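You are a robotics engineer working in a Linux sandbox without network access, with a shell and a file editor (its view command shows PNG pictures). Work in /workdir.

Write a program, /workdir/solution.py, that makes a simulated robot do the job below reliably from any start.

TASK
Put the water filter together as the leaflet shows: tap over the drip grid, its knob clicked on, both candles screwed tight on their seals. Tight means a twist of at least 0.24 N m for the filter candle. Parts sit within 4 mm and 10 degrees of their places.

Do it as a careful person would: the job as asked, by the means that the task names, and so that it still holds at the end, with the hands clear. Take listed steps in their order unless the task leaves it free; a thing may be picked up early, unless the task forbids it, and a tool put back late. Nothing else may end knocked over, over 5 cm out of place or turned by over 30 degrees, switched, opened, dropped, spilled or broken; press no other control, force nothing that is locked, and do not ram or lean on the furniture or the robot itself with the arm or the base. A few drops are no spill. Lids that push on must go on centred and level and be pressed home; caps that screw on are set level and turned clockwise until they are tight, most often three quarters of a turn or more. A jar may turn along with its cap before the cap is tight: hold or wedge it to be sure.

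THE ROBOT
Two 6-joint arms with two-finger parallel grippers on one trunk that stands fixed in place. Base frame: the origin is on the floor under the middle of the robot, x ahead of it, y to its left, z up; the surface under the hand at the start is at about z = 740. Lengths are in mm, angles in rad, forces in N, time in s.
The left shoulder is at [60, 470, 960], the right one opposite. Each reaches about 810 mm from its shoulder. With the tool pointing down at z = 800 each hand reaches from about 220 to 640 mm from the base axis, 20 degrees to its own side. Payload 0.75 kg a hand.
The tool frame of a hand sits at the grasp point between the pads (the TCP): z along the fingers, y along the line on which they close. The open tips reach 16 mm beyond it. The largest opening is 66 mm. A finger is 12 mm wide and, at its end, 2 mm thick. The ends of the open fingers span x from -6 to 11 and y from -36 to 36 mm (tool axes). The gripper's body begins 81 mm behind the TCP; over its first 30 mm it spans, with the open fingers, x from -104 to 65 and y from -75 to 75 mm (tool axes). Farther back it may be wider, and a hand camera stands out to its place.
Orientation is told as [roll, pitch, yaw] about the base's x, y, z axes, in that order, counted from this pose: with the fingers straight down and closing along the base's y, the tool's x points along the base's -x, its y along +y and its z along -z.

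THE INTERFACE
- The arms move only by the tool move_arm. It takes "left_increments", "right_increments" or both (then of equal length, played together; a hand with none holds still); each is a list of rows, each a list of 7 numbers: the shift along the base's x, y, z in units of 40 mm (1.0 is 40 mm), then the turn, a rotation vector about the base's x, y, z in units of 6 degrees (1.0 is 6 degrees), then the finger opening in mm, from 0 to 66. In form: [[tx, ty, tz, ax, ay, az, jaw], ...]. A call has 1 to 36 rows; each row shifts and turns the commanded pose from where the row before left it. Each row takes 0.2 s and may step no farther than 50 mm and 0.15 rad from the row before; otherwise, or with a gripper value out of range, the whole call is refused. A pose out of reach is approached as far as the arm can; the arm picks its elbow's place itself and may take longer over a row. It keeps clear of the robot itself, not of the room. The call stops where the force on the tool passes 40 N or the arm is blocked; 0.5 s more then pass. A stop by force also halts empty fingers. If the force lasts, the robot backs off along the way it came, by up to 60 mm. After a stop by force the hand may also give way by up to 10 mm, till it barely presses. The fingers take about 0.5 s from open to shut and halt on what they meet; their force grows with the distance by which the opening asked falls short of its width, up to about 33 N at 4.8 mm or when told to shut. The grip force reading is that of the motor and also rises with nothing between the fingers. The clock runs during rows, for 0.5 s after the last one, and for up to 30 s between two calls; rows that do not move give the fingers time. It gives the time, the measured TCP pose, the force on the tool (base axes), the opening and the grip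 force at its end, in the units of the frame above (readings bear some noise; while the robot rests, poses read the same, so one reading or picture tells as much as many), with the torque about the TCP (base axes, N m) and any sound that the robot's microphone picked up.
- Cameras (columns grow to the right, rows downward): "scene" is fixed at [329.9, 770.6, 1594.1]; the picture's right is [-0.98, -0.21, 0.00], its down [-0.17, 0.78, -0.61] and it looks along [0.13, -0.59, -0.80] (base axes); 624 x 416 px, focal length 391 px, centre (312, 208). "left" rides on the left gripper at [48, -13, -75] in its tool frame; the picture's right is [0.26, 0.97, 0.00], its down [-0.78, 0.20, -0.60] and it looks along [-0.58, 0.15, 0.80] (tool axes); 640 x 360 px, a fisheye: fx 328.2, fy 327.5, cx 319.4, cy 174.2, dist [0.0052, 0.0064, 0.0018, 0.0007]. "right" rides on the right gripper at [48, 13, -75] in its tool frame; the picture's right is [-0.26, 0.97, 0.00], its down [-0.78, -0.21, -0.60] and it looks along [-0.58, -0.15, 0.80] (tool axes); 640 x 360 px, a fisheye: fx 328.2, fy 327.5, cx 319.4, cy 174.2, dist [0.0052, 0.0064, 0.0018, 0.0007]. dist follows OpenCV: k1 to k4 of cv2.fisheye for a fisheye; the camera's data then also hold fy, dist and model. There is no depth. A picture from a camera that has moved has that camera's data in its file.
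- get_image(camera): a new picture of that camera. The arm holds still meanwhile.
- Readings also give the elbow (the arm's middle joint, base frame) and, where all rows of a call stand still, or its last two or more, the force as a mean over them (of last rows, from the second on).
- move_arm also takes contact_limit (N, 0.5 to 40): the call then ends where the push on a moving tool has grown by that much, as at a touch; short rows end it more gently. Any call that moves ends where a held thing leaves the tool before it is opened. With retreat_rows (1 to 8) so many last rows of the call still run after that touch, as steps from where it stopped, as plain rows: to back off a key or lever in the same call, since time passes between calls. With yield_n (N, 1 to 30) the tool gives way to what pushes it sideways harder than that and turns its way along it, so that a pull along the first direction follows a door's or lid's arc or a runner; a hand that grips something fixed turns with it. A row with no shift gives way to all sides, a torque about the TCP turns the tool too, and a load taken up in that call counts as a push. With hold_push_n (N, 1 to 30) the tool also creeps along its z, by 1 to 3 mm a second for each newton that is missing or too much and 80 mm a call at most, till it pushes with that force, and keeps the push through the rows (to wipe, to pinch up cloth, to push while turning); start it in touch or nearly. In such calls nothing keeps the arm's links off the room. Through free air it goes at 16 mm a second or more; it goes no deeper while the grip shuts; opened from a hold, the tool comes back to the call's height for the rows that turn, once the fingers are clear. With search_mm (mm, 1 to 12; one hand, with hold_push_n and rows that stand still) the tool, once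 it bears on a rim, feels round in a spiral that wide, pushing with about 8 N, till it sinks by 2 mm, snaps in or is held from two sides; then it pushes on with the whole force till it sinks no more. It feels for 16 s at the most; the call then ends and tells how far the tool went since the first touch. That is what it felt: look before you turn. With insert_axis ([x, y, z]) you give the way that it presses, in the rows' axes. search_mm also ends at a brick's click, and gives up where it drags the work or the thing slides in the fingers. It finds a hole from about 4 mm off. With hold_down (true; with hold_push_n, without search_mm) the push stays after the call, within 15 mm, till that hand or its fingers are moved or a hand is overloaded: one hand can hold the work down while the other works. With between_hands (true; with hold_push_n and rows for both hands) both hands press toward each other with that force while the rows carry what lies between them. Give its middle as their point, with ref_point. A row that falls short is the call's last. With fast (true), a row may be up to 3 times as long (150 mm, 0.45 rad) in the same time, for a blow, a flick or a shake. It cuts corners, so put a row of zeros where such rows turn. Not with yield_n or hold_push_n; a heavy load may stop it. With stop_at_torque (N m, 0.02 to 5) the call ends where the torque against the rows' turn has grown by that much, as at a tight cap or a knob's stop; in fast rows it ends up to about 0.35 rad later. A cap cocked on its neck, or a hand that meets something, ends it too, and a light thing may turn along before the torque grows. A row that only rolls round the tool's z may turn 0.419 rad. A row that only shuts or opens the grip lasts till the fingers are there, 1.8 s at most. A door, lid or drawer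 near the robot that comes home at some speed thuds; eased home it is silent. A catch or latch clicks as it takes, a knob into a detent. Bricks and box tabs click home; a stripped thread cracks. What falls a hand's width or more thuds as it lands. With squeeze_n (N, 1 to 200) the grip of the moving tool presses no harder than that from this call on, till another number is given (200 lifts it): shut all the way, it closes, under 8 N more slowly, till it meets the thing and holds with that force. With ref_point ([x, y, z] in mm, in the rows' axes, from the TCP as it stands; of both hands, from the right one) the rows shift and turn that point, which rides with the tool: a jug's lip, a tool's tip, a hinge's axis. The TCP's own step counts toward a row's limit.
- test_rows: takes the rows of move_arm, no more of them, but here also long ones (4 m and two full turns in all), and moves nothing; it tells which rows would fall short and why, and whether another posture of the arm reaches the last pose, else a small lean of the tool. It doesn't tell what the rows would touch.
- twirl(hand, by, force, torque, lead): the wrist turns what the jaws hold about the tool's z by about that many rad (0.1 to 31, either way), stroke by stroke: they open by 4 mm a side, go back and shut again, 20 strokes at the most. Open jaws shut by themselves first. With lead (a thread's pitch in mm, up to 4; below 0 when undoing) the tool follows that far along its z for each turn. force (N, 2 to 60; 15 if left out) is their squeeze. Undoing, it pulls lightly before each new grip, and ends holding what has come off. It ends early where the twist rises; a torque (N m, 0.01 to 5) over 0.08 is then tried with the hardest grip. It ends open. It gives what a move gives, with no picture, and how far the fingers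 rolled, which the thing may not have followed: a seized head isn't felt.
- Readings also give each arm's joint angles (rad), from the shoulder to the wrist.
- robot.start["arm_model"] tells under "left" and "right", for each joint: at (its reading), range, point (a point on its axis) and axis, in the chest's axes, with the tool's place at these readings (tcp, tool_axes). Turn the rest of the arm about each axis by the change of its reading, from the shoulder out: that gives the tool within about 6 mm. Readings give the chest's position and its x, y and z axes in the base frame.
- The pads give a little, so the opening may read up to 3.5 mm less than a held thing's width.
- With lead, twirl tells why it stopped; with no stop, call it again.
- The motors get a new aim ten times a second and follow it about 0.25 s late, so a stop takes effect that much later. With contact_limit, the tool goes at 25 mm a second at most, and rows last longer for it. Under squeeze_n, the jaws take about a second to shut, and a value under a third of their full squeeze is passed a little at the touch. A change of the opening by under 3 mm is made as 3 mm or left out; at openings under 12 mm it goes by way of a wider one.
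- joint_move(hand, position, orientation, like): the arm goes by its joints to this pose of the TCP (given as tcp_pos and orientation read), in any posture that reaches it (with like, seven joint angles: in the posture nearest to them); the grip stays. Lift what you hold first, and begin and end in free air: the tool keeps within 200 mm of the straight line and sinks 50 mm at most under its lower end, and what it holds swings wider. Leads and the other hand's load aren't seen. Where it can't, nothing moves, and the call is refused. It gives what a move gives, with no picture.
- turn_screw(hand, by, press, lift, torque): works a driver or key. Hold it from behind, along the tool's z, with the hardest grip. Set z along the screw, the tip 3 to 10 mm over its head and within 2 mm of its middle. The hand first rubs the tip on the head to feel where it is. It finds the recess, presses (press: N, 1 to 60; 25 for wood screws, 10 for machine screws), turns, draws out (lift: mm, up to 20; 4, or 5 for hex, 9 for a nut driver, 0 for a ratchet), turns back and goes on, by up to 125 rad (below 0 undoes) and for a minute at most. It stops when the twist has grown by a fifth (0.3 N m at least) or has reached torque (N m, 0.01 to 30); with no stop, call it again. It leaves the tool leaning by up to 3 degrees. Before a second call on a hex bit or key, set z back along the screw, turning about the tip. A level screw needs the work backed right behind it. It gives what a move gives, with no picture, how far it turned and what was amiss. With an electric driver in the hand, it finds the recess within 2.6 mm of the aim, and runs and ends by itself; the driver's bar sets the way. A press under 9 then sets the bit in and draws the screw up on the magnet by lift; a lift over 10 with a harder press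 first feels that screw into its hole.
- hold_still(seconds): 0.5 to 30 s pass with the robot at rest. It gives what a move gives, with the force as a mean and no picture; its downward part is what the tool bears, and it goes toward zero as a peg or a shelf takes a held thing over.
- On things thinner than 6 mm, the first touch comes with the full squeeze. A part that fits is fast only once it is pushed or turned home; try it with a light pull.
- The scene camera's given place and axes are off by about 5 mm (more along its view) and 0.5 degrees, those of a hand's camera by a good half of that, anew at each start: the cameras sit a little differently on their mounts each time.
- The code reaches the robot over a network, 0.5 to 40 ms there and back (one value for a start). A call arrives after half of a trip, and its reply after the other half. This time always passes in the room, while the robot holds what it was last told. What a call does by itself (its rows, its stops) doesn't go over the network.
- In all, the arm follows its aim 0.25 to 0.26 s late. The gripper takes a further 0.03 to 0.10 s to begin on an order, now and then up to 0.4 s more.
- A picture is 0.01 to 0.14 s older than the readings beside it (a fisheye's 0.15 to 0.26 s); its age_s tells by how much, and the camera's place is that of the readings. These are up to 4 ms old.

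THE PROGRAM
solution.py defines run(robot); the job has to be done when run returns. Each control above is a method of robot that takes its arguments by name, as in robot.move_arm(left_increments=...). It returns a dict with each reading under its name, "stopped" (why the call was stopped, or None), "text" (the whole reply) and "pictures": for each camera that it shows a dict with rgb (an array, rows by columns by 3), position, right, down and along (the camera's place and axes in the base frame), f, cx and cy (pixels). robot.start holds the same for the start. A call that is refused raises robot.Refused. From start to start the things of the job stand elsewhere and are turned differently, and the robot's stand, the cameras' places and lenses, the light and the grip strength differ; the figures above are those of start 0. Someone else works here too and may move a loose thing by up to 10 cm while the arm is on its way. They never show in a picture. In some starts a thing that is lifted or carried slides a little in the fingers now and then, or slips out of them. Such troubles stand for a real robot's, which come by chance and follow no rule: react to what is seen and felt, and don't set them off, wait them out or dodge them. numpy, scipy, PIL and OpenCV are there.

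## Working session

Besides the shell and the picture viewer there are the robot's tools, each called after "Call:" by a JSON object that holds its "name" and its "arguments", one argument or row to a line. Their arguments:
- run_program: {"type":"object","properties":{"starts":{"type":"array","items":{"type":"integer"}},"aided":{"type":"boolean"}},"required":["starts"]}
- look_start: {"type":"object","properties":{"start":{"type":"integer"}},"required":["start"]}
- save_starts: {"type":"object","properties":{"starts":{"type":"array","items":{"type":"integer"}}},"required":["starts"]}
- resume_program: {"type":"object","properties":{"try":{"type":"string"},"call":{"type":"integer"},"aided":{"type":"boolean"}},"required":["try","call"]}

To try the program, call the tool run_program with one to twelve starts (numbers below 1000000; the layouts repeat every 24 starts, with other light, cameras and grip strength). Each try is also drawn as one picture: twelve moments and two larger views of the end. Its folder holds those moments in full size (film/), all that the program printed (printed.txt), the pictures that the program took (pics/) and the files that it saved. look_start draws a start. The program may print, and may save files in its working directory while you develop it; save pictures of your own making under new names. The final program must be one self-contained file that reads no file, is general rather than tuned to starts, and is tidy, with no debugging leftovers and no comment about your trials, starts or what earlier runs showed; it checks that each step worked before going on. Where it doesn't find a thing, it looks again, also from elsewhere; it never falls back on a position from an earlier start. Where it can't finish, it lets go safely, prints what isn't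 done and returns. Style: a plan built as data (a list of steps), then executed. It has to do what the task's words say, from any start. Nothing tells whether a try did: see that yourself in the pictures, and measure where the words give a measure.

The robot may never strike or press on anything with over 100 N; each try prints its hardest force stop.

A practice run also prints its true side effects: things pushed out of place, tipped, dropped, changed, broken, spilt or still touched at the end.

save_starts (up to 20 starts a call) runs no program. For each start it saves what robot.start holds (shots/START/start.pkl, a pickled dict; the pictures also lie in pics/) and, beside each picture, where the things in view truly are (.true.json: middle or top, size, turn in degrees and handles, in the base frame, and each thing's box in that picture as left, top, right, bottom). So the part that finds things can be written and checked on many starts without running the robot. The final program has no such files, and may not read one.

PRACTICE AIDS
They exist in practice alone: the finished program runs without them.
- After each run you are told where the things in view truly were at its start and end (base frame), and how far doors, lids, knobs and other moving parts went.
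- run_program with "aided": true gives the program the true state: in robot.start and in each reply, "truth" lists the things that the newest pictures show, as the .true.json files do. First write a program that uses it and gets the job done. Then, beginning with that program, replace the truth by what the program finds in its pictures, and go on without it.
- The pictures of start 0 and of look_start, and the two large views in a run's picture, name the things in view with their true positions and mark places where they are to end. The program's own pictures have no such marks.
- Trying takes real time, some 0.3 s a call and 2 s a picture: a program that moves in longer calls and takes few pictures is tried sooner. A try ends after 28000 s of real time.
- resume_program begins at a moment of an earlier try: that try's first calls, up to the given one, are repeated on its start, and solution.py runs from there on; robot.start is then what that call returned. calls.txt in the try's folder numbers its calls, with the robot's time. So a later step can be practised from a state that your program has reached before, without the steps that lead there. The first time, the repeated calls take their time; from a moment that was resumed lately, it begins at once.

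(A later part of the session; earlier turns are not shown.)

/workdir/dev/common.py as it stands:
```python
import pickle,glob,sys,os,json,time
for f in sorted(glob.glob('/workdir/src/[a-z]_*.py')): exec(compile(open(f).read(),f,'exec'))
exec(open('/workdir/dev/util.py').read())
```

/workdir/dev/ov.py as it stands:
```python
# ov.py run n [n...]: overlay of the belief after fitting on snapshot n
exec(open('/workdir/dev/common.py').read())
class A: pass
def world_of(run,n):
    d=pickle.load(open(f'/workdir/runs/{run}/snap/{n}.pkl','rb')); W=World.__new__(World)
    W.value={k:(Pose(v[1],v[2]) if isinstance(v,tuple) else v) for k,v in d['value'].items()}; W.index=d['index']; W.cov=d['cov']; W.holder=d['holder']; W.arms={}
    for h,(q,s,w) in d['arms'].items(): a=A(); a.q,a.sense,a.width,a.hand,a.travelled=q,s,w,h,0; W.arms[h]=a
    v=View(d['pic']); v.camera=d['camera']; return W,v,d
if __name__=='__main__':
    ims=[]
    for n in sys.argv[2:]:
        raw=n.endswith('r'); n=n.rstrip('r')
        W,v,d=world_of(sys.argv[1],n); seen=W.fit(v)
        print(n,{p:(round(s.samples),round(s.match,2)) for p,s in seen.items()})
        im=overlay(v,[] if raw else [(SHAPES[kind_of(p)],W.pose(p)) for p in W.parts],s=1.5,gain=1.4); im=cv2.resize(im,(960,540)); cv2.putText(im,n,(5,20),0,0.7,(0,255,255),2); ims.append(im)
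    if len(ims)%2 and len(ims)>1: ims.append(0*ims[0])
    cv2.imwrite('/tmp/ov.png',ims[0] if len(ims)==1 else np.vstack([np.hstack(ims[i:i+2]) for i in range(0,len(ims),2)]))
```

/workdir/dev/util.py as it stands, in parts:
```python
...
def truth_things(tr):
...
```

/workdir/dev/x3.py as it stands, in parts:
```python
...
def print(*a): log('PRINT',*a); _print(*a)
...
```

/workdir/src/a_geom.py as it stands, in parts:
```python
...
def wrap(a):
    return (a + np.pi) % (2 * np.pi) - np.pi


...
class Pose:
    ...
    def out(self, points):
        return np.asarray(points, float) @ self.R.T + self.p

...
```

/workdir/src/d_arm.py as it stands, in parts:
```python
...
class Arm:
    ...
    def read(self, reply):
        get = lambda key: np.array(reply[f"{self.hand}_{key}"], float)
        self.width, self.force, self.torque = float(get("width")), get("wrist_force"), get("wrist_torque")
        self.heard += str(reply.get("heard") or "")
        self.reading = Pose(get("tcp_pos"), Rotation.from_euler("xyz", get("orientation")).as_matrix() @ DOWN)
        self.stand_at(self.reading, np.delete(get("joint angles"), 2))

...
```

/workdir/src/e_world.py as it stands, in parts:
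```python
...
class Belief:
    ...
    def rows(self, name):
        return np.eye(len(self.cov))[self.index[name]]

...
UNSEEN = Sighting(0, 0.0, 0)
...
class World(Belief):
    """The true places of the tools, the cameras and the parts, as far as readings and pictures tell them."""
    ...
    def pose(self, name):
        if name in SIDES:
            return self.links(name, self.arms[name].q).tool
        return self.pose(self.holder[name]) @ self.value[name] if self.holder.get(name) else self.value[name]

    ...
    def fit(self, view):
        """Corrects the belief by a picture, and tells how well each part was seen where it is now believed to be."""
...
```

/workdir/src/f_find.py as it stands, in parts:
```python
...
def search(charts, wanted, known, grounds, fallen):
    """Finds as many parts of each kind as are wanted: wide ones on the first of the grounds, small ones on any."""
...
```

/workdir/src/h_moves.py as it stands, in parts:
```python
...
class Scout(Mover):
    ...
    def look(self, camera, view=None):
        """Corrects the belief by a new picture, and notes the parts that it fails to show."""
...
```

```bash
cd /workdir; cat > dev/t11.py <<'EOF'
# replay the studies of the tap tank after the knob is on, with variants
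src=open('/workdir/dev/ov.py').read().split("if __name__")[0]; exec(src)
import re
def looks(run):
    step=None; instudy=False; out=[]
    for l in open(f'/workdir/runs/{run}/dev.txt'):
        if m:=re.search(r'STEP (\d+) (.*) clock',l): step=m[2]; instudy=False
        elif 'STUDY tap tank' in l: instudy=True; out.append((step,[]))
        elif re.search(r'#\d+ [A-Z_]{4,}',l): instudy=False
        elif instudy and (m:=re.search(r'look(\d+) (\w+)',l)): out[-1][1].append((int(m[1]),m[2]))
    return [o for o in out if o[0] and ('turn the tap' in o[0] or 'candle tank true' in o[0])]
_term=World.term
def term_noaside(self,view,part,span=None):
    t=_term(self,view,part,span)
    if t and part=='tap tank':
        t=t._replace(strengths=t.strengths*~t.aside[:,None],contrast=t.contrast*~t.aside)
    return t
def rel(W): return np.degrees(wrap(W.pose('tap tank').yaw-W.pose('stand').yaw))
for run in sys.argv[1:]:
    for step,ls in looks(run)[:1]+looks(run)[-1:]:
        for n,h in ls:
            row=[]
            for var in (0,1):
                World.term=term_noaside if var else _term
                W,v,d=world_of(run,n); r0=rel(W); seen=W.fit(v); T=dict(truth_things(d['truth'] or []))
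                G=W.rows('tap tank')[5]-W.rows('stand')[5]
                k,t,s=(seen.get(p,UNSEEN) for p in('knob','tap tank','stand'))
                row.append(f"{rel(W):5.1f}±{np.degrees(np.sqrt(G@W.cov@G)):.1f} k{k.samples:.0f}/{k.match:.2f} t{t.samples:.0f}/{t.match:.2f}/a{t.aside:.0f} s{s.samples:.0f}/{s.match:.2f}/a{s.aside:.0f}")
            tr=np.degrees(wrap(T['tap tank'].yaw-T['stand'].yaw)) if 'stand' in T and 'tap tank' in T else np.nan
            print(run[:3],run[9:],step[9:14],n,h[0],f'true {tr:5.1f} prior {r0:5.1f} |',' | '.join(row),flush=True)
EOF
export OMP_NUM_THREADS=1; (timeout 550 python3 dev/t11.py 049_start4009 049_start4010 041_start3000 041_start3001 041_start3002 041_start3003 041_start3004 > /tmp/o1.txt 2>&1 &) ; timeout 550 python3 dev/t11.py 041_start3005 041_start3006 041_start3008 041_start3009 041_start3010 041_start3011 > /tmp/o2.txt 2>&1; sleep 20; cat /tmp/o1.txt /tmp/o2.txt
```

```text
049 4009 tap t 83 r true   1.0 prior   0.7 |   0.9±0.4 k38/0.48 t393/0.49/a0 s335/0.50/a26 |   0.9±0.4 k38/0.46 t391/0.49/a0 s335/0.50/a26
049 4009 tap t 84 r true   1.0 prior   0.9 |   0.6±0.3 k31/0.54 t354/0.54/a0 s282/0.56/a14 |   0.6±0.3 k32/0.56 t353/0.54/a0 s282/0.56/a14
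049 4009 tap t 85 l true   1.0 prior   0.6 |   0.7±0.3 k38/0.66 t329/0.54/a0 s233/0.50/a0 |   0.7±0.3 k38/0.66 t322/0.54/a0 s233/0.50/a0
049 4009 tap t 86 l true   1.0 prior   0.7 |  -2.9±0.4 k31/0.27 t320/0.55/a9 s273/0.51/a15 |   0.7±0.4 k31/0.50 t314/0.55/a0 s272/0.52/a15
049 4009 candl 174 r true   8.0 prior   6.4 |   6.5±0.5 k41/0.59 t22/0.37/a0 s157/0.50/a0 |   6.5±0.5 k41/0.59 t21/0.36/a0 s157/0.50/a0
049 4009 candl 175 r true   8.0 prior   6.5 |   6.3±0.4 k31/0.50 t1/0.10/a0 s127/0.54/a12 |   6.3±0.4 k31/0.50 t0/0.00/a0 s127/0.54/a12
049 4009 candl 176 l true   8.0 prior   6.3 |   6.6±0.4 k36/0.64 t37/0.26/a0 s151/0.53/a0 |   6.6±0.4 k36/0.64 t29/0.20/a0 s151/0.53/a0
049 4009 candl 177 l true   8.0 prior   6.6 |   6.5±0.4 k31/0.64 t46/0.37/a0 s158/0.47/a0 |   6.5±0.4 k31/0.64 t30/0.48/a0 s158/0.47/a0
049 4010 tap t 72 r true  -2.0 prior  -2.9 |  -2.7±0.4 k37/0.35 t391/0.47/a0 s324/0.49/a25 |  -3.1±0.4 k37/0.31 t384/0.48/a0 s325/0.49/a25
049 4010 tap t 73 r true  -2.0 prior  -2.7 |  -2.6±0.3 k31/0.44 t336/0.52/a0 s288/0.57/a16 |  -2.6±0.3 k31/0.44 t333/0.53/a0 s288/0.57/a17
049 4010 tap t 74 l true  -2.0 prior  -2.6 |  -2.6±0.3 k32/0.52 t379/0.45/a0 s241/0.48/a0 |  -2.6±0.3 k32/0.52 t369/0.46/a0 s241/0.48/a0
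049 4010 tap t 75 l true  -2.0 prior  -2.6 |  -7.7±0.4 k31/0.21 t325/0.46/a14 s266/0.50/a14 |  -2.7±0.4 k31/0.43 t317/0.46/a0 s267/0.50/a14
049 4010 candl 157 r true  -1.0 prior  -0.7 |  -1.5±0.9 k33/0.67 t26/0.41/a0 s142/0.51/a0 |  -1.5±0.9 k33/0.67 t26/0.41/a0 s142/0.51/a0
049 4010 candl 158 r true  -1.0 prior  -1.5 |  -2.1±0.4 k31/0.58 t3/0.07/a0 s137/0.51/a14 |  -2.1±0.4 k31/0.58 t0/0.00/a0 s137/0.51/a14
049 4010 candl 159 l true  -1.0 prior  -2.1 |  -2.0±0.4 k33/0.58 t31/0.37/a0 s153/0.51/a0 |  -2.0±0.4 k33/0.58 t20/0.47/a0 s153/0.51/a0
049 4010 candl 160 l true  -1.0 prior  -2.0 |  -2.1±0.4 k32/0.54 t31/0.40/a0 s142/0.49/a0 |  -2.1±0.4 k32/0.58 t11/0.60/a0 s142/0.49/a0
041 3000 tap t 78 r true  -2.0 prior  -2.9 |  -3.0±0.3 k38/0.46 t397/0.50/a8 s327/0.51/a19 |  -2.9±0.4 k38/0.46 t393/0.49/a0 s327/0.51/a19
041 3000 tap t 79 r true  -2.0 prior  -3.0 |  -2.9±0.3 k31/0.55 t356/0.51/a0 s288/0.59/a15 |  -2.9±0.3 k31/0.55 t356/0.52/a0 s288/0.59/a15
041 3000 tap t 80 l true  -2.0 prior  -2.8 |  -2.9±0.3 k35/0.66 t360/0.57/a0 s246/0.48/a0 |  -2.9±0.3 k35/0.66 t354/0.57/a0 s246/0.48/a0
041 3000 tap t 81 l true  -2.0 prior  -2.9 |  -3.0±0.3 k31/0.55 t308/0.58/a9 s233/0.50/a7 |  -3.0±0.4 k31/0.54 t302/0.58/a0 s233/0.50/a7
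041 3000 candl 165 r true   1.0 prior   1.7 |   1.2±0.9 k40/0.64 t59/0.33/a0 s153/0.49/a0 |   1.2±0.9 k40/0.64 t58/0.33/a0 s153/0.49/a0
041 3000 candl 166 r true   1.0 prior   1.2 |   1.1±0.4 k30/0.51 t0/0.13/a0 s142/0.56/a19 |   1.1±0.4 k30/0.51 t0/0.00/a0 s142/0.56/a19
041 3000 candl 167 l true   1.0 prior   1.1 |   1.1±0.3 k38/0.65 t43/0.36/a0 s160/0.53/a0 |   1.1±0.3 k38/0.65 t37/0.30/a0 s160/0.53/a0
041 3000 candl 168 l true   1.0 prior   1.1 |   1.2±0.4 k31/0.60 t38/0.28/a0 s155/0.47/a9 |   1.2±0.4 k31/0.60 t30/0.33/a0 s155/0.47/a8
041 3001 tap t 102 r true  -2.0 prior  -1.9 |  -1.7±0.4 k37/0.47 t394/0.48/a0 s330/0.48/a0 |  -1.8±0.4 k37/0.46 t393/0.48/a0 s330/0.48/a17
041 3001 tap t 103 r true  -2.0 prior  -1.7 |  -1.6±0.3 k31/0.48 t370/0.49/a0 s288/0.57/a16 |  -1.6±0.3 k31/0.49 t368/0.49/a0 s288/0.57/a16
041 3001 tap t 104 l true  -2.0 prior  -1.6 |  -1.8±0.3 k35/0.60 t346/0.56/a0 s242/0.47/a0 |  -1.8±0.3 k35/0.60 t340/0.55/a0 s242/0.47/a0
041 3001 tap t 105 l true  -2.0 prior  -1.8 |  -1.8±0.3 k32/0.61 t275/0.56/a10 s209/0.52/a0 |  -1.9±0.4 k32/0.61 t265/0.56/a0 s209/0.52/a0
041 3001 candl 176 r true  -4.0 prior  -2.8 |  -2.8±1.9 k20/0.61 t35/0.26/a0 s145/0.55/a0 |  -2.8±1.9 k20/0.61 t35/0.26/a0 s145/0.55/a0
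041 3001 candl 177 r true  -4.0 prior  -2.8 |  -3.5±0.4 k31/0.59 t0/0.23/a0 s141/0.56/a16 |  -3.5±0.4 k31/0.59 t0/0.00/a0 s141/0.56/a16
041 3001 candl 178 l true  -4.0 prior  -3.5 |  -3.5±0.4 k36/0.64 t47/0.36/a0 s156/0.54/a0 |  -3.5±0.4 k36/0.64 t41/0.28/a0 s156/0.54/a0
041 3001 candl 179 l true  -4.0 prior  -3.5 |  -3.5±0.4 k32/0.64 t47/0.32/a10 s135/0.56/a0 |  -3.5±0.4 k32/0.64 t36/0.28/a0 s135/0.56/a0
041 3002 tap t 78 r true  -3.0 prior  -2.3 |  -2.3±0.3 k36/0.45 t390/0.50/a7 s328/0.48/a23 |  -2.3±0.4 k36/0.44 t387/0.50/a0 s328/0.48/a22
041 3002 tap t 79 r true  -3.0 prior  -2.3 |  -2.5±0.3 k31/0.49 t334/0.54/a0 s286/0.58/a15 |  -2.5±0.3 k31/0.49 t334/0.54/a0 s286/0.59/a15
041 3002 tap t 80 l true  -3.0 prior  -2.5 |  -2.3±0.3 k35/0.53 t375/0.56/a0 s245/0.53/a0 |  -2.3±0.3 k35/0.53 t369/0.56/a0 s245/0.53/a0
041 3002 tap t 81 l true  -3.0 prior  -2.3 |  -2.6±0.4 k31/0.52 t329/0.50/a0 s279/0.53/a17 |  -2.6±0.4 k31/0.50 t323/0.51/a0 s279/0.53/a17
041 3002 candl 169 r true   0.0 prior   0.6 |   0.6±1.9 k27/0.69 t62/0.29/a0 s142/0.53/a0 |   0.6±1.9 k27/0.69 t61/0.29/a0 s142/0.53/a0
041 3002 candl 170 r true   0.0 prior   0.6 |   1.0±0.4 k31/0.50 t54/0.16/a0 s138/0.56/a14 |   1.0±0.4 k31/0.50 t53/0.16/a0 s138/0.56/a14
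041 3002 candl 171 l true   0.0 prior   1.0 |   0.6±0.4 k36/0.62 t84/0.28/a0 s159/0.55/a0 |   0.6±0.4 k36/0.62 t78/0.23/a0 s159/0.55/a0
041 3002 candl 172 l true   0.0 prior   0.6 |   0.7±0.4 k31/0.60 t89/0.34/a0 s155/0.50/a0 |   0.7±0.4 k31/0.59 t79/0.36/a0 s155/0.50/a0
041 3003 tap t 83 r true   0.0 prior  -0.8 |  -1.3±0.4 k38/0.49 t395/0.49/a0 s333/0.51/a12 |  -1.3±0.4 k38/0.49 t394/0.49/a0 s333/0.51/a12
041 3003 tap t 84 r true   0.0 prior  -1.3 |  -3.8±0.4 k32/0.24 t364/0.53/a9 s291/0.53/a17 |  -0.9±0.3 k32/0.51 t358/0.53/a0 s288/0.54/a18
041 3003 tap t 85 l true   0.0 prior  -3.8 |  -1.1±0.3 k37/0.68 t333/0.55/a0 s232/0.46/a0 |  -1.1±0.3 k37/0.68 t320/0.57/a0 s232/0.45/a0
041 3003 tap t 86 l true   0.0 prior  -1.1 |  -1.1±2.3 k30/0.26 t310/0.52/a0 s253/0.50/a13 |  -1.1±0.4 k30/0.54 t297/0.54/a0 s253/0.50/a13
041 3003 candl 156 r true   0.0 prior   0.1 |  -0.3±1.3 k40/0.54 t8/0.22/a0 s148/0.52/a0 |  -0.3±1.3 k40/0.54 t6/0.11/a0 s148/0.52/a0
041 3003 candl 157 r true   0.0 prior  -0.3 |  -0.4±0.8 k31/0.57 t5/0.08/a0 s140/0.54/a16 |  -0.4±0.8 k31/0.57 t0/0.00/a0 s140/0.54/a16
041 3003 candl 158 l true   0.0 prior  -0.4 |  -0.7±0.4 k37/0.67 t70/0.27/a0 s156/0.49/a0 |  -0.8±0.4 k37/0.67 t42/0.32/a0 s156/0.49/a0
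041 3003 candl 159 l true   0.0 prior  -0.7 |  -0.3±0.4 k30/0.59 t85/0.37/a0 s174/0.50/a18 |  -0.3±0.4 k30/0.59 t70/0.43/a0 s174/0.49/a18
041 3004 tap t 78 r true   0.0 prior  -0.8 |  -0.2±0.4 k38/0.51 t389/0.48/a0 s318/0.47/a17 |  -0.2±0.4 k38/0.51 t388/0.48/a0 s318/0.47/a17
041 3004 tap t 79 r true   0.0 prior  -0.2 |  -0.3±0.3 k31/0.55 t353/0.51/a0 s287/0.54/a16 |  -0.3±0.3 k31/0.55 t352/0.51/a0 s287/0.53/a16
041 3004 tap t 80 l true   0.0 prior  -0.3 |  -0.7±0.3 k35/0.62 t327/0.52/a0 s238/0.49/a0 |  -0.7±0.3 k35/0.62 t323/0.52/a0 s238/0.49/a0
041 3004 tap t 81 l true   0.0 prior  -0.7 |  -0.7±0.4 k31/0.57 t305/0.57/a0 s243/0.52/a11 |  -0.6±0.4 k31/0.58 t296/0.59/a0 s243/0.52/a11
041 3004 candl 151 r true   2.0 prior   1.2 |   0.6±2.0 k35/0.61 t52/0.20/a0 s149/0.51/a0 |   0.6±2.0 k35/0.61 t52/0.21/a0 s149/0.51/a0
041 3004 candl 152 r true   2.0 prior   0.6 |   0.7±0.6 k31/0.51 t8/0.19/a0 s143/0.54/a18 |   0.7±0.6 k31/0.51 t8/0.20/a0 s143/0.54/a18
041 3004 candl 153 l true   2.0 prior   0.7 |   0.8±0.4 k35/0.66 t43/0.36/a0 s150/0.48/a0 |   0.9±0.4 k35/0.65 t40/0.32/a0 s150/0.48/a0
041 3004 candl 154 l true   2.0 prior   0.8 |   1.2±0.4 k30/0.59 t52/0.31/a0 s165/0.46/a8 |   1.2±0.4 k30/0.59 t39/0.35/a0 s165/0.46/a8
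041 3005 tap t 74 r true  -1.0 prior   0.1 |   0.6±0.4 k38/0.55 t407/0.47/a12 s334/0.51/a11 |   0.3±0.4 k38/0.49 t397/0.47/a0 s334/0.51/a11
041 3005 tap t 75 r true  -1.0 prior   0.6 |   1.1±0.3 k32/0.59 t357/0.52/a7 s287/0.58/a16 |   0.7±0.3 k32/0.58 t352/0.52/a0 s286/0.59/a16
041 3005 tap t 76 l true  -1.0 prior   1.1 |   0.4±0.4 k37/0.65 t331/0.62/a0 s249/0.50/a0 |   0.4±0.4 k37/0.66 t324/0.63/a0 s249/0.50/a0
041 3005 tap t 77 l true  -1.0 prior   0.4 |   0.4±0.4 k30/0.63 t311/0.59/a0 s254/0.53/a15 |   0.4±0.4 k30/0.63 t304/0.60/a0 s254/0.53/a15
041 3005 candl 147 r true   0.0 prior   1.4 |   1.2±0.8 k40/0.56 t83/0.28/a7 s151/0.49/a0 |   1.2±0.8 k40/0.56 t69/0.30/a0 s151/0.49/a0
041 3005 candl 148 r true   0.0 prior   1.2 |   1.4±0.5 k31/0.52 t10/0.38/a7 s142/0.57/a17 |   0.9±0.6 k31/0.52 t0/0.00/a0 s141/0.57/a17
041 3005 candl 149 l true   0.0 prior   1.4 |   1.5±0.4 k37/0.66 t43/0.27/a0 s155/0.49/a0 |   1.5±0.4 k37/0.66 t35/0.24/a0 s155/0.49/a0
041 3005 candl 150 l true   0.0 prior   1.5 |   2.0±0.4 k30/0.59 t41/0.33/a0 s169/0.49/a17 |   2.0±0.4 k30/0.59 t34/0.38/a0 s169/0.49/a17
041 3006 tap t 90 r true   1.0 prior  -0.4 |   0.2±0.4 k38/0.51 t393/0.47/a0 s334/0.52/a14 |   0.2±0.4 k38/0.51 t392/0.48/a0 s334/0.52/a13
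041 3006 tap t 91 r true   1.0 prior   0.2 |  -0.0±0.3 k31/0.55 t353/0.52/a0 s292/0.58/a19 |  -0.0±0.3 k31/0.55 t353/0.52/a0 s292/0.58/a19
041 3006 tap t 92 l true   1.0 prior  -0.0 |   0.1±0.3 k34/0.65 t321/0.60/a0 s231/0.46/a0 |   0.1±0.3 k34/0.65 t316/0.60/a0 s231/0.46/a0
041 3006 tap t 93 l true   1.0 prior   0.1 |   0.2±0.4 k31/0.58 t315/0.58/a0 s240/0.50/a13 |   0.2±0.4 k31/0.58 t305/0.59/a0 s240/0.50/a13
041 3006 candl 163 r true   0.0 prior   0.1 |  -0.7±1.9 k29/0.64 t80/0.24/a0 s144/0.52/a0 |  -0.7±1.9 k29/0.64 t79/0.24/a0 s144/0.52/a0
041 3006 candl 164 r true   0.0 prior  -0.7 |  -0.9±0.4 k31/0.62 t36/0.35/a0 s149/0.57/a18 |  -0.9±0.4 k31/0.62 t35/0.35/a0 s149/0.57/a18
041 3006 candl 165 l true   0.0 prior  -0.9 |  -1.0±0.4 k37/0.66 t48/0.31/a6 s142/0.47/a0 |  -0.8±0.4 k37/0.65 t40/0.26/a0 s141/0.47/a0
041 3006 candl 166 l true   0.0 prior  -1.0 |  -0.6±0.4 k31/0.56 t42/0.29/a0 s169/0.48/a10 |  -0.6±0.4 k31/0.56 t34/0.32/a0 s169/0.48/a10
041 3008 tap t 77 r true  -1.0 prior  -0.8 |  -2.4±0.4 k38/0.09 t399/0.48/a11 s308/0.54/a11 |   1.5±0.4 k35/0.48 t387/0.47/a0 s307/0.54/a11
041 3008 tap t 78 r true  -1.0 prior  -2.5 |   2.0±0.4 k31/0.45 t361/0.50/a0 s285/0.57/a18 |   2.0±0.4 k31/0.45 t357/0.50/a0 s285/0.57/a18
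041 3008 tap t 79 l true  -1.0 prior   2.0 |   0.6±0.4 k37/0.60 t319/0.54/a0 s250/0.48/a0 |   0.6±0.4 k37/0.60 t313/0.55/a0 s250/0.48/a0
041 3008 tap t 80 l true  -1.0 prior   0.6 |   0.9±0.5 k30/0.54 t309/0.49/a0 s257/0.51/a19 |   0.9±0.5 k30/0.54 t301/0.50/a0 s257/0.51/a19
041 3008 candl 150 r true  -1.0 prior   1.6 |   1.7±2.5 k40/0.54 t76/0.39/a0 s150/0.52/a0 |   1.7±2.5 k40/0.54 t67/0.39/a0 s150/0.52/a0
041 3008 candl 151 r true  -1.0 prior   1.7 |   1.4±0.4 k32/0.56 t5/0.46/a8 s142/0.59/a16 |   1.1±0.4 k32/0.55 t0/0.00/a0 s142/0.59/a16
041 3008 candl 152 l true  -1.0 prior   1.4 |   0.9±0.4 k37/0.65 t46/0.23/a0 s154/0.48/a0 |   0.9±0.4 k37/0.65 t39/0.24/a0 s154/0.48/a0
041 3008 candl 153 l true  -1.0 prior   0.9 |   1.4±0.4 k30/0.61 t43/0.32/a0 s173/0.47/a18 |   1.4±0.4 k30/0.61 t35/0.37/a0 s173/0.47/a18
041 3009 tap t 72 r true   0.0 prior  -0.8 |  -0.6±0.4 k39/0.53 t395/0.46/a0 s321/0.49/a12 |  -0.5±0.4 k39/0.53 t395/0.46/a0 s321/0.49/a12
041 3009 tap t 73 r true   0.0 prior  -0.6 |  -0.2±0.3 k31/0.54 t354/0.50/a0 s283/0.55/a17 |  -0.2±0.3 k31/0.53 t354/0.50/a0 s283/0.55/a17
041 3009 tap t 74 l true   0.0 prior  -0.2 |  -1.1±0.3 k37/0.67 t327/0.55/a7 s247/0.48/a0 |  -1.3±0.4 k37/0.67 t321/0.55/a0 s247/0.48/a0
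041 3009 tap t 75 l true   0.0 prior  -1.1 |  -0.8±0.4 k30/0.59 t315/0.52/a0 s264/0.54/a23 |  -0.8±0.4 k30/0.59 t305/0.53/a0 s264/0.54/a23
041 3009 candl 145 r true   1.0 prior  -0.1 |  -0.3±1.9 k25/0.69 t40/0.15/a0 s154/0.55/a0 |  -0.3±1.9 k25/0.69 t40/0.15/a0 s154/0.55/a0
041 3009 candl 146 r true   1.0 prior  -0.3 |  -0.3±0.4 k31/0.49 t0/0.26/a0 s148/0.56/a19 |  -0.3±0.4 k31/0.49 t0/0.00/a0 s148/0.56/a19
041 3009 candl 147 l true   1.0 prior  -0.3 |  -0.4±0.4 k36/0.68 t47/0.20/a9 s155/0.47/a0 |  -0.4±0.4 k36/0.68 t40/0.16/a0 s155/0.47/a0
041 3009 candl 148 l true   1.0 prior  -0.4 |  -0.1±0.4 k30/0.59 t46/0.29/a0 s175/0.47/a19 |  -0.1±0.4 k30/0.59 t37/0.31/a0 s175/0.47/a19
041 3010 tap t 83 r true  -3.0 prior  -1.9 |  -2.0±0.4 k38/0.49 t399/0.48/a0 s329/0.51/a21 |  -2.0±0.4 k38/0.47 t392/0.48/a0 s329/0.51/a21
041 3010 tap t 84 r true  -3.0 prior  -2.0 |  -1.7±0.4 k31/0.56 t357/0.54/a0 s293/0.56/a21 |  -2.0±0.4 k31/0.57 t351/0.55/a0 s293/0.56/a21
041 3010 tap t 85 l true  -3.0 prior  -1.7 |  -1.8±0.4 k36/0.60 t341/0.57/a0 s245/0.48/a0 |  -1.8±0.4 k36/0.60 t332/0.57/a0 s245/0.48/a0
041 3010 tap t 86 l true  -3.0 prior  -1.8 |  -2.3±0.4 k31/0.58 t296/0.54/a7 s242/0.49/a11 |  -2.0±0.4 k31/0.57 t289/0.55/a0 s242/0.49/a11
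041 3010 candl 160 r true  -3.0 prior  -1.2 |  -2.0±1.9 k29/0.68 t86/0.24/a0 s145/0.52/a0 |  -2.0±1.9 k29/0.68 t82/0.21/a0 s145/0.52/a0
041 3010 candl 161 r true  -3.0 prior  -2.0 |  -2.2±0.6 k31/0.54 t58/0.29/a8 s149/0.55/a19 |  -2.2±0.6 k31/0.54 t56/0.28/a0 s149/0.55/a19
041 3010 candl 162 l true  -3.0 prior  -2.2 |  -1.5±0.4 k36/0.63 t78/0.29/a0 s159/0.53/a0 |  -1.5±0.4 k36/0.63 t74/0.28/a0 s159/0.53/a0
041 3010 candl 163 l true  -3.0 prior  -1.5 |  -1.3±0.4 k31/0.52 t80/0.37/a0 s167/0.49/a10 |  -1.1±0.4 k31/0.48 t74/0.36/a0 s167/0.49/a10
041 3011 tap t 72 r true  -1.0 prior  -0.7 |  -0.3±0.4 k38/0.52 t400/0.47/a0 s326/0.51/a18 |  -0.3±0.4 k38/0.50 t393/0.48/a0 s327/0.51/a18
041 3011 tap t 73 r true  -1.0 prior  -0.3 |   0.4±0.4 k31/0.46 t350/0.49/a0 s285/0.58/a19 |  -0.5±0.4 k31/0.50 t347/0.50/a0 s287/0.57/a19
041 3011 tap t 74 l true  -1.0 prior   0.4 |  -0.8±0.3 k37/0.57 t323/0.52/a6 s234/0.48/a0 |  -0.6±0.4 k37/0.57 t317/0.53/a0 s234/0.48/a0
041 3011 tap t 75 l true  -1.0 prior  -0.8 |  -0.7±0.4 k31/0.58 t317/0.53/a0 s245/0.49/a11 |  -0.7±0.4 k31/0.55 t308/0.54/a0 s245/0.49/a11
041 3011 candl 145 r true  -1.0 prior  -0.8 |  -1.1±1.8 k21/0.68 t61/0.28/a0 s153/0.52/a0 |  -1.1±1.8 k21/0.68 t62/0.29/a0 s153/0.52/a0
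041 3011 candl 146 r true  -1.0 prior  -1.1 |  -1.6±0.4 k31/0.55 t33/0.11/a0 s140/0.56/a15 |  -1.6±0.4 k31/0.55 t32/0.11/a0 s140/0.56/a15
041 3011 candl 147 l true  -1.0 prior  -1.6 |  -1.6±0.4 k37/0.64 t78/0.27/a0 s146/0.48/a0 |  -1.6±0.4 k37/0.64 t71/0.20/a0 s146/0.48/a0
041 3011 candl 148 l true  -1.0 prior  -1.6 |  -1.3±0.4 k31/0.59 t86/0.32/a0 s172/0.46/a11 |  -1.3±0.4 k31/0.58 t78/0.32/a0 s172/0.46/a11
```

```bash
cd /workdir; cat > dev/t12.py <<'EOF'
import re,glob
for f in sorted(glob.glob('/workdir/runs/0[34][0-9]_*/dev.txt')):
    if f.split('/')[3][:3] not in ('035','037','041','049'): continue
    step=None; out=[]
    for l in open(f):
        if m:=re.search(r'STEP (\d+) (.*) clock',l):
            step=m[2]
            if 'see that the tap' in step or 'click the knob' in step: out.append('|')
        elif step and ('set the tap tank' in step or 'see that the tap' in step or 'click the knob' in step):
            if 'TWIST' in l: out.append('TW')
            elif 'STUDY' in l: out.append('S')
            elif 'PRINT' in l: out.append('['+l.split('PRINT')[1].strip()[-50:]+']')
            elif out and (m:=re.search(r'look\d+ [lr].*tap tank:\d+/[\d.]+(/a\d+)? m[\d.]+ e\S+ y(-?[\d.]+)',l)): out.append(m[2]+(m[1] or ''))
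    print(f.split('/')[3].replace('start',''),' '.join(out))
EOF
python3 dev/t12.py
```

```text
035_316 
037_2020 S -0.5/a30 | S -0.4/a32 | -0.3 -0.3/a63 -0.3/a57 -0.3 1.0 1.1
037_2021 S 0.3/a29 | S 0.2/a34 | 0.2 0.2 0.2/a56 0.2/a51 -0.8 -0.0/a14 -0.0
037_2022 S 0.2/a33 -0.1 S -0.4/a31 | S -0.4/a33 | -0.3 -0.3 -0.4/a59 -0.4/a51 -1.4 -1.0 -1.0
037_2023 S 0.5/a30 | S 0.5/a29 | 0.5 0.6 0.6/a51 0.7/a58 -0.3 1.2/a14 1.2
037_2024 S 0.5/a31 | S 0.4/a17 | 0.5 0.5 0.4/a70 0.3/a63 0.3 1.9 1.8
037_2025 S -0.6/a35 | S -0.7/a33 | -0.7 -0.7 -0.8/a58 -0.7/a61 -0.7 0.5 0.6
037_2026 S -0.6/a26 -0.6 S -0.4/a32 | S -0.5/a31 | -0.4 -0.5/a54 -0.5/a55 -0.5 -0.1/a19 -0.0
037_2027 [e tool; the commanded pose is now the measured one] S 0.6/a18 0.6 [e tool; the commanded pose is now the measured one] 6.9 6.9 6.9 6.9 6.9 6.9 [s tap over the grid': the tap tank cannot be found] 6.9 6.9 6.9 6.9 6.9 6.9 [s tap over the grid': the tap tank cannot be found] 6.9 6.9 6.9 6.9 6.9 6.9 [s tap over the grid': the tap tank cannot be found] 6.9 6.9 6.9 6.9 6.9 6.9 [s tap over the grid': the tap tank cannot be found] [t the tap tank on the stand, its tap over the grid]
037_2028 S -0.8/a33 | S -0.8/a33 | -0.9 -0.9 -0.9/a65 -0.9/a59 -0.9 -0.2/a11 -0.2
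037_2029 S 0.0/a26 | S 0.1/a31 | [the knob on the tap': the knob is not where it was] 0.2 S 0.2/a31 0.2 0.2/a72 0.2/a50 0.2 1.5 1.5
037_2030 S 0.1/a35 | S 0.1/a32 | 0.1 0.1 0.1/a47 0.1/a48 -0.1/a71 -0.2/a63 -1.2 -0.2/a9 -0.2
037_2031 S 0.1/a20 | S 0.3/a31 | 0.3/a65 0.3/a44 0.3 -0.1/a21 -0.0
041_3000 S -0.1/a30 | S 0.1/a28 | 0.1 0.2/a70 0.2/a57 -0.8 -0.5/a22 -0.5
041_3001 S -0.3/a19 | S -0.1/a33 | -0.1 -0.1/a67 -0.1/a46 -1.1 -0.1/a24 -0.1
041_3002 S -0.6/a19 -0.6 S -0.2/a32 | S -0.2/a30 | -0.0/a71 -0.1/a54 -0.1 0.0/a24 0.1
041_3003 S -0.2/a34 | S -0.3/a29 | -0.3 -0.4 -0.4/a59 -0.4/a31 -1.4 -1.1/a16 -1.1
041_3004 S -0.0/a39 | S 0.1/a28 | 0.2 0.1/a61 0.1/a55 -0.9 0.1/a17 0.1
041_3005 S 0.1/a32 | S -0.0/a34 | 0.1 0.1 0.1/a68 0.1/a61 0.1 1.4 1.4
041_3006 S 2.8/a29 0.3/a30 0.5 S -0.0/a32 | S -0.1/a34 | -0.0 0.0 -0.0/a61 -0.0/a39 -1.0 -0.4/a9 -0.4
041_3007 S -0.3/a27 -0.3 S 0.5/a34 | S 0.6/a32 | 0.7 0.7 0.7/a61 0.7/a66 -0.3 1.2 1.2
041_3008 S -0.2/a33 | S -0.4/a33 | -0.4 -0.4 -0.4/a60 -0.4/a45 -0.3 -0.1/a22 -0.1
041_3009 S -0.1/a33 | S -0.2/a33 | -0.2 -0.1 -0.1/a75 -0.1/a60 -0.1 -0.3/a23 -0.2
041_3010 S -0.1/a27 -0.3 S 0.5/a31 | S 0.4/a33 | 0.5 0.5/a64 0.5/a44 0.5 0.9 1.0
041_3011 S -0.5/a32 | S -0.7/a32 | -0.7 -0.7 -0.7/a64 -0.7/a68 -0.7 0.6 0.6
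049_4009 S -0.3/a24 | S 0.0/a33 | 0.0 0.0/a69 0.0/a44 -1.0 -0.3/a24 -0.3
049_4010 S 0.6/a19 | S 0.7/a33 | 0.7/a60 0.7/a53 0.6 -0.5/a17 -0.5
```

```bash
cd /workdir; for r in 4008 4011 4017; do echo "== $r"; cat runs/048_start$r/printed.txt | cut -c1-260; grep -n -i "stop" runs/048_start$r/calls.txt | cut -c1-330 | head; done; head -5 runs/048_start4017/calls.txt | cut -c1-300; cat src/d_arm.py
```

```text
== 4008
Trouble in 'set the middle dish on the tap tank': the dish does not sit well in the left hand
The candle 1 is tight, at a twist of 0.50 N m.
The candle 2 is tight, at a twist of 0.54 N m.
The water filter is put together.
== 4011
The candle 1 is tight, at a twist of 0.57 N m.
The candle 2 is tight, at a twist of 0.52 N m.
The water filter is put together.
== 4017
Trouble in 'draw the stand within reach of both hands': the cage is not where it was
Trouble in 'set the candle tank on the dish': the right hand was stopped in row 4 (right hand): the force on the tool passed its limit at 40 N (the readings are from after the stop); the commanded pose is now the measured one
The candle 1 is tight, at a twist of 0.59 N m.
The candle 2 is tight, at a twist of 0.52 N m.
The water filter is put together.
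1 3.1 s joint_move
2 4.8 s joint_move
3 4.8 s get_image
4 17.1 s move_arm
5 17.1 s get_image


# ---------------------------------------------------------------- the arms

SIDES = {"left": 1.0, "right": -1.0}
UPPER, FORE, TOOL, BEND = 305.94, 300.0, 199.7, 0.1974
LOWEST = np.array([-2.9, -1.7, 0.42, -2.2, 0.3, -2.95])
HIGHEST = np.array([2.9, 1.19, 2.9, 2.2, 2.16, 2.95])
DOWN = np.diag([-1.0, 1.0, -1.0])
STIFFNESS = np.array([90.0, 140.0, 260.0, 40.0, 40.0, 13.0]) * 1000
FRICTION = np.array([3.0, 18.0, 9.0, 3.0, 3.5, 3.5]) / 1000
NOT_WORTH_MOVING = np.array([0.6, 1.2, 0.9, 1.8, 1.8, 2.5]) / 1000

Chain = namedtuple("Chain", "tool jacobian shoulder elbow wrist")


def shoulder_of(hand):
    return np.array([60.0, 470.0 * SIDES[hand], 960.0])


def chain(hand, q):
    s, shoulder = -SIDES[hand], shoulder_of(hand)
    waist = about_z(s * q[0])
    elbow = shoulder + UPPER * waist @ about_y(q[1] + BEND)[:, 2]
    fore = waist @ about_y(q[1] + q[2]) @ about_z(s * q[3])
    wrist = elbow + FORE * fore[:, 2]
    R = fore @ about_y(q[4]) @ about_z(s * q[5])
    p = wrist + TOOL * R[:, 2]
    axes = np.array([s * UP, waist[:, 1], waist[:, 1], s * fore[:, 2], fore[:, 1], s * R[:, 2]])
    levers = p - np.array([shoulder, shoulder, elbow, wrist, wrist, wrist])
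    return Chain(Pose(p, R), np.vstack([np.cross(axes, levers).T, axes.T]), shoulder, elbow, wrist)


def wrist_from_shoulder(hand, tool):
    return tool.p - TOOL * tool.R[:, 2] - shoulder_of(hand)


def joints_for(hand, tool):
    """Joint angles for a tool pose; where it is too far, those of the stretched arm."""
    s, w = -SIDES[hand], wrist_from_shoulder(hand, tool)
    bend = np.arccos(np.clip((w @ w - UPPER ** 2 - FORE ** 2) / (2 * UPPER * FORE), -1, 1))
    rise = np.arctan2(np.hypot(w[0], w[1]), w[2]) - np.arctan2(FORE * np.sin(bend), UPPER + FORE * np.cos(bend))
    M = (about_z(bearing(w)) @ about_y(rise + bend)).T @ tool.R
    return np.array([s * bearing(w), rise - BEND, bend + BEND, s * np.arctan2(M[1, 2], M[0, 2]),
                     np.arccos(np.clip(M[2, 2], -1, 1)), s * np.arctan2(M[2, 1], -M[2, 0])])


def within_range(q):
    return bool(((q > LOWEST) & (q < HIGHEST)).all())


def tool_axes(heading, lean=0.0):
    """Fingers down, then tipped by lean towards the heading; they close across that heading."""
    return about_z(heading) @ about_y(-lean) @ DOWN


def gravity_levers(q):
    return np.array([0, np.sin(q[1] + BEND), np.sin(q[1] + q[2]), 0, np.sin(q[1] + q[2] + q[4]), 0])


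def sag(q):
    """How far each joint rests beyond its command under the arm's own weight."""
    g = gravity_levers(q)
    return np.array([0, 0.017 * g[1] + 0.013 * g[2], 0.007 * g[2], 0, 0.003 * g[4], 0])


class Arm:
    """One arm in the terms of its own readings. It leads each joint's command by its sag and friction."""

    def __init__(self, robot, hand):
        self.robot, self.hand, self.partner = robot, hand, None
        self.q, self.sense, self.travelled = None, np.zeros(6), 0.0
        self.lead = np.array([-FRICTION, FRICTION])
        self.jaw, self.load, self.heard = 66.0, np.zeros(6), ""
        self.read(robot.start)
        self.guess_aim()

    def read(self, reply):
        get = lambda key: np.array(reply[f"{self.hand}_{key}"], float)
        self.width, self.force, self.torque = float(get("width")), get("wrist_force"), get("wrist_torque")
        self.heard += str(reply.get("heard") or "")
        self.reading = Pose(get("tcp_pos"), Rotation.from_euler("xyz", get("orientation")).as_matrix() @ DOWN)
        self.stand_at(self.reading, np.delete(get("joint angles"), 2))

    def stand_at(self, reading, q):
        c = chain(self.hand, q)
        scale = np.array([10, 10, 10, 1000, 1000, 1000])
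        A = np.vstack([c.jacobian * scale[:, None], 700 * np.eye(6)])
        q = q + np.linalg.lstsq(A, np.r_[c.tool.to(reading) * scale, np.zeros(6)], rcond=None)[0]
        if self.q is not None:
            self.sense = np.clip(self.sense + (q - self.q) / 0.002, -1, 1)
            self.travelled += np.abs(q - self.q).max()
        self.q = q

    def aim_for(self, q, sense=0, wrench=0):
        """The command that brings the joints to rest at q, moving in this sense and pushing with this wrench."""
        lead = self.lead.mean(0) + sense * (self.lead[1] - self.lead[0]) / 2
        give = chain(self.hand, q).jacobian.T @ (self.load + wrench) / STIFFNESS
        return chain(self.hand, q - sag(q) + lead + give).tool

    def guess_aim(self):
        self.aim, self.aim_known = self.aim_for(self.q), False

    def reset(self, q):
        """Goes to these joint angles by a move that sets the command outright."""
        self.lead = np.array([-FRICTION, FRICTION])
        aim = self.aim_for(q)
        angles = Rotation.from_matrix(aim.R @ DOWN).as_euler("xyz")
        self.read(self.robot.joint_move(hand=self.hand, position=aim.p.tolist(), orientation=angles.tolist(),
                                        like=np.insert(q, 2, 0).tolist()))
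        self.aim, self.aim_known = aim, True

    def play(self, rows, **options):
        """Runs rows; tells why they were stopped, if they were. A stop changes the commands of both arms."""
        for i in range(0, len(rows), 36):
            reply = self.robot.move_arm(**{f"{self.hand}_increments": rows[i:i + 36]}, **options)
            self.read(reply)
            if reply["stopped"]:
                self.partner.read(reply)
                self.partner.guess_aim()
            if reply["stopped"] or any("out of reach" in key for key in reply):
                self.guess_aim()
                break
        return reply["stopped"] or ""

    def send(self, aims, jaws=None, **options):
        rows = []
        for aim, self.jaw in zip(aims, jaws or [self.jaw] * len(aims)):
            d = self.aim.to(aim)
            n = int(max(np.linalg.norm(d[:3]) / 49, np.linalg.norm(d[3:]) / 0.148)) + 1
            rows += [np.r_[d[:3] / n / 40, np.degrees(d[3:]) / n / 6, self.jaw].tolist()] * n
            self.aim = aim
        return self.play(rows, **options)

    def follow(self, path, wrench=None, learn=0.0):
        """Runs through these joint angles, a row for each; with a wrench the tool then keeps pushing with it."""
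        at, sense, aims, aim = self.q.copy(), np.zeros(6), [], self.aim_for
        for q in path:
            moving = np.abs(q - at) > NOT_WORTH_MOVING
            sense, at = np.where(moving, np.sign(q - at), sense), np.where(moving, q, at)
            aims += [aim(at, sense)] if aims else [aim(self.q, 0.7 * sense), aim(at, sense)]
        if wrench is None:
            aims += [aims[-1], aim(at)]
        else:
            aims += [aim(at, sense, share * np.array(wrench)) for share in (0.25, 0.5, 0.75, 1, 1)]
        stopped = self.send(aims)
        if not stopped:
            miss = np.clip(at - self.q, -0.012, 0.012) * learn * np.abs(sense)
            self.lead += miss * np.where(sense == np.array([[-1], [1]]), 1.0, 0.6)
        return stopped

    def roll(self, angle):
        """Turns the tool about its own axis, by the last joint alone; after a long turn it waits for the wrist."""
        n = int(abs(angle) / 0.41) + 1
        row = np.r_[0, 0, 0, self.aim.R[:, 2] * np.degrees(angle) / n / 6, self.jaw].tolist()
        self.aim = self.aim @ Pose(R=about_z(angle))
        return self.play([row] * n + [[0.0] * 6 + [self.jaw]] * (2 if n > 4 else 0))

    def grip(self, opening, **options):
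        self.jaw = float(opening)
        return self.send([self.aim] * 4, **options)

    def relax(self, opening):
        """Takes the strain off the joints, then opens the fingers."""
        return self.send([self.aim_for(self.q)] * 6, jaws=[self.jaw] * 2 + [opening] * 4)
```

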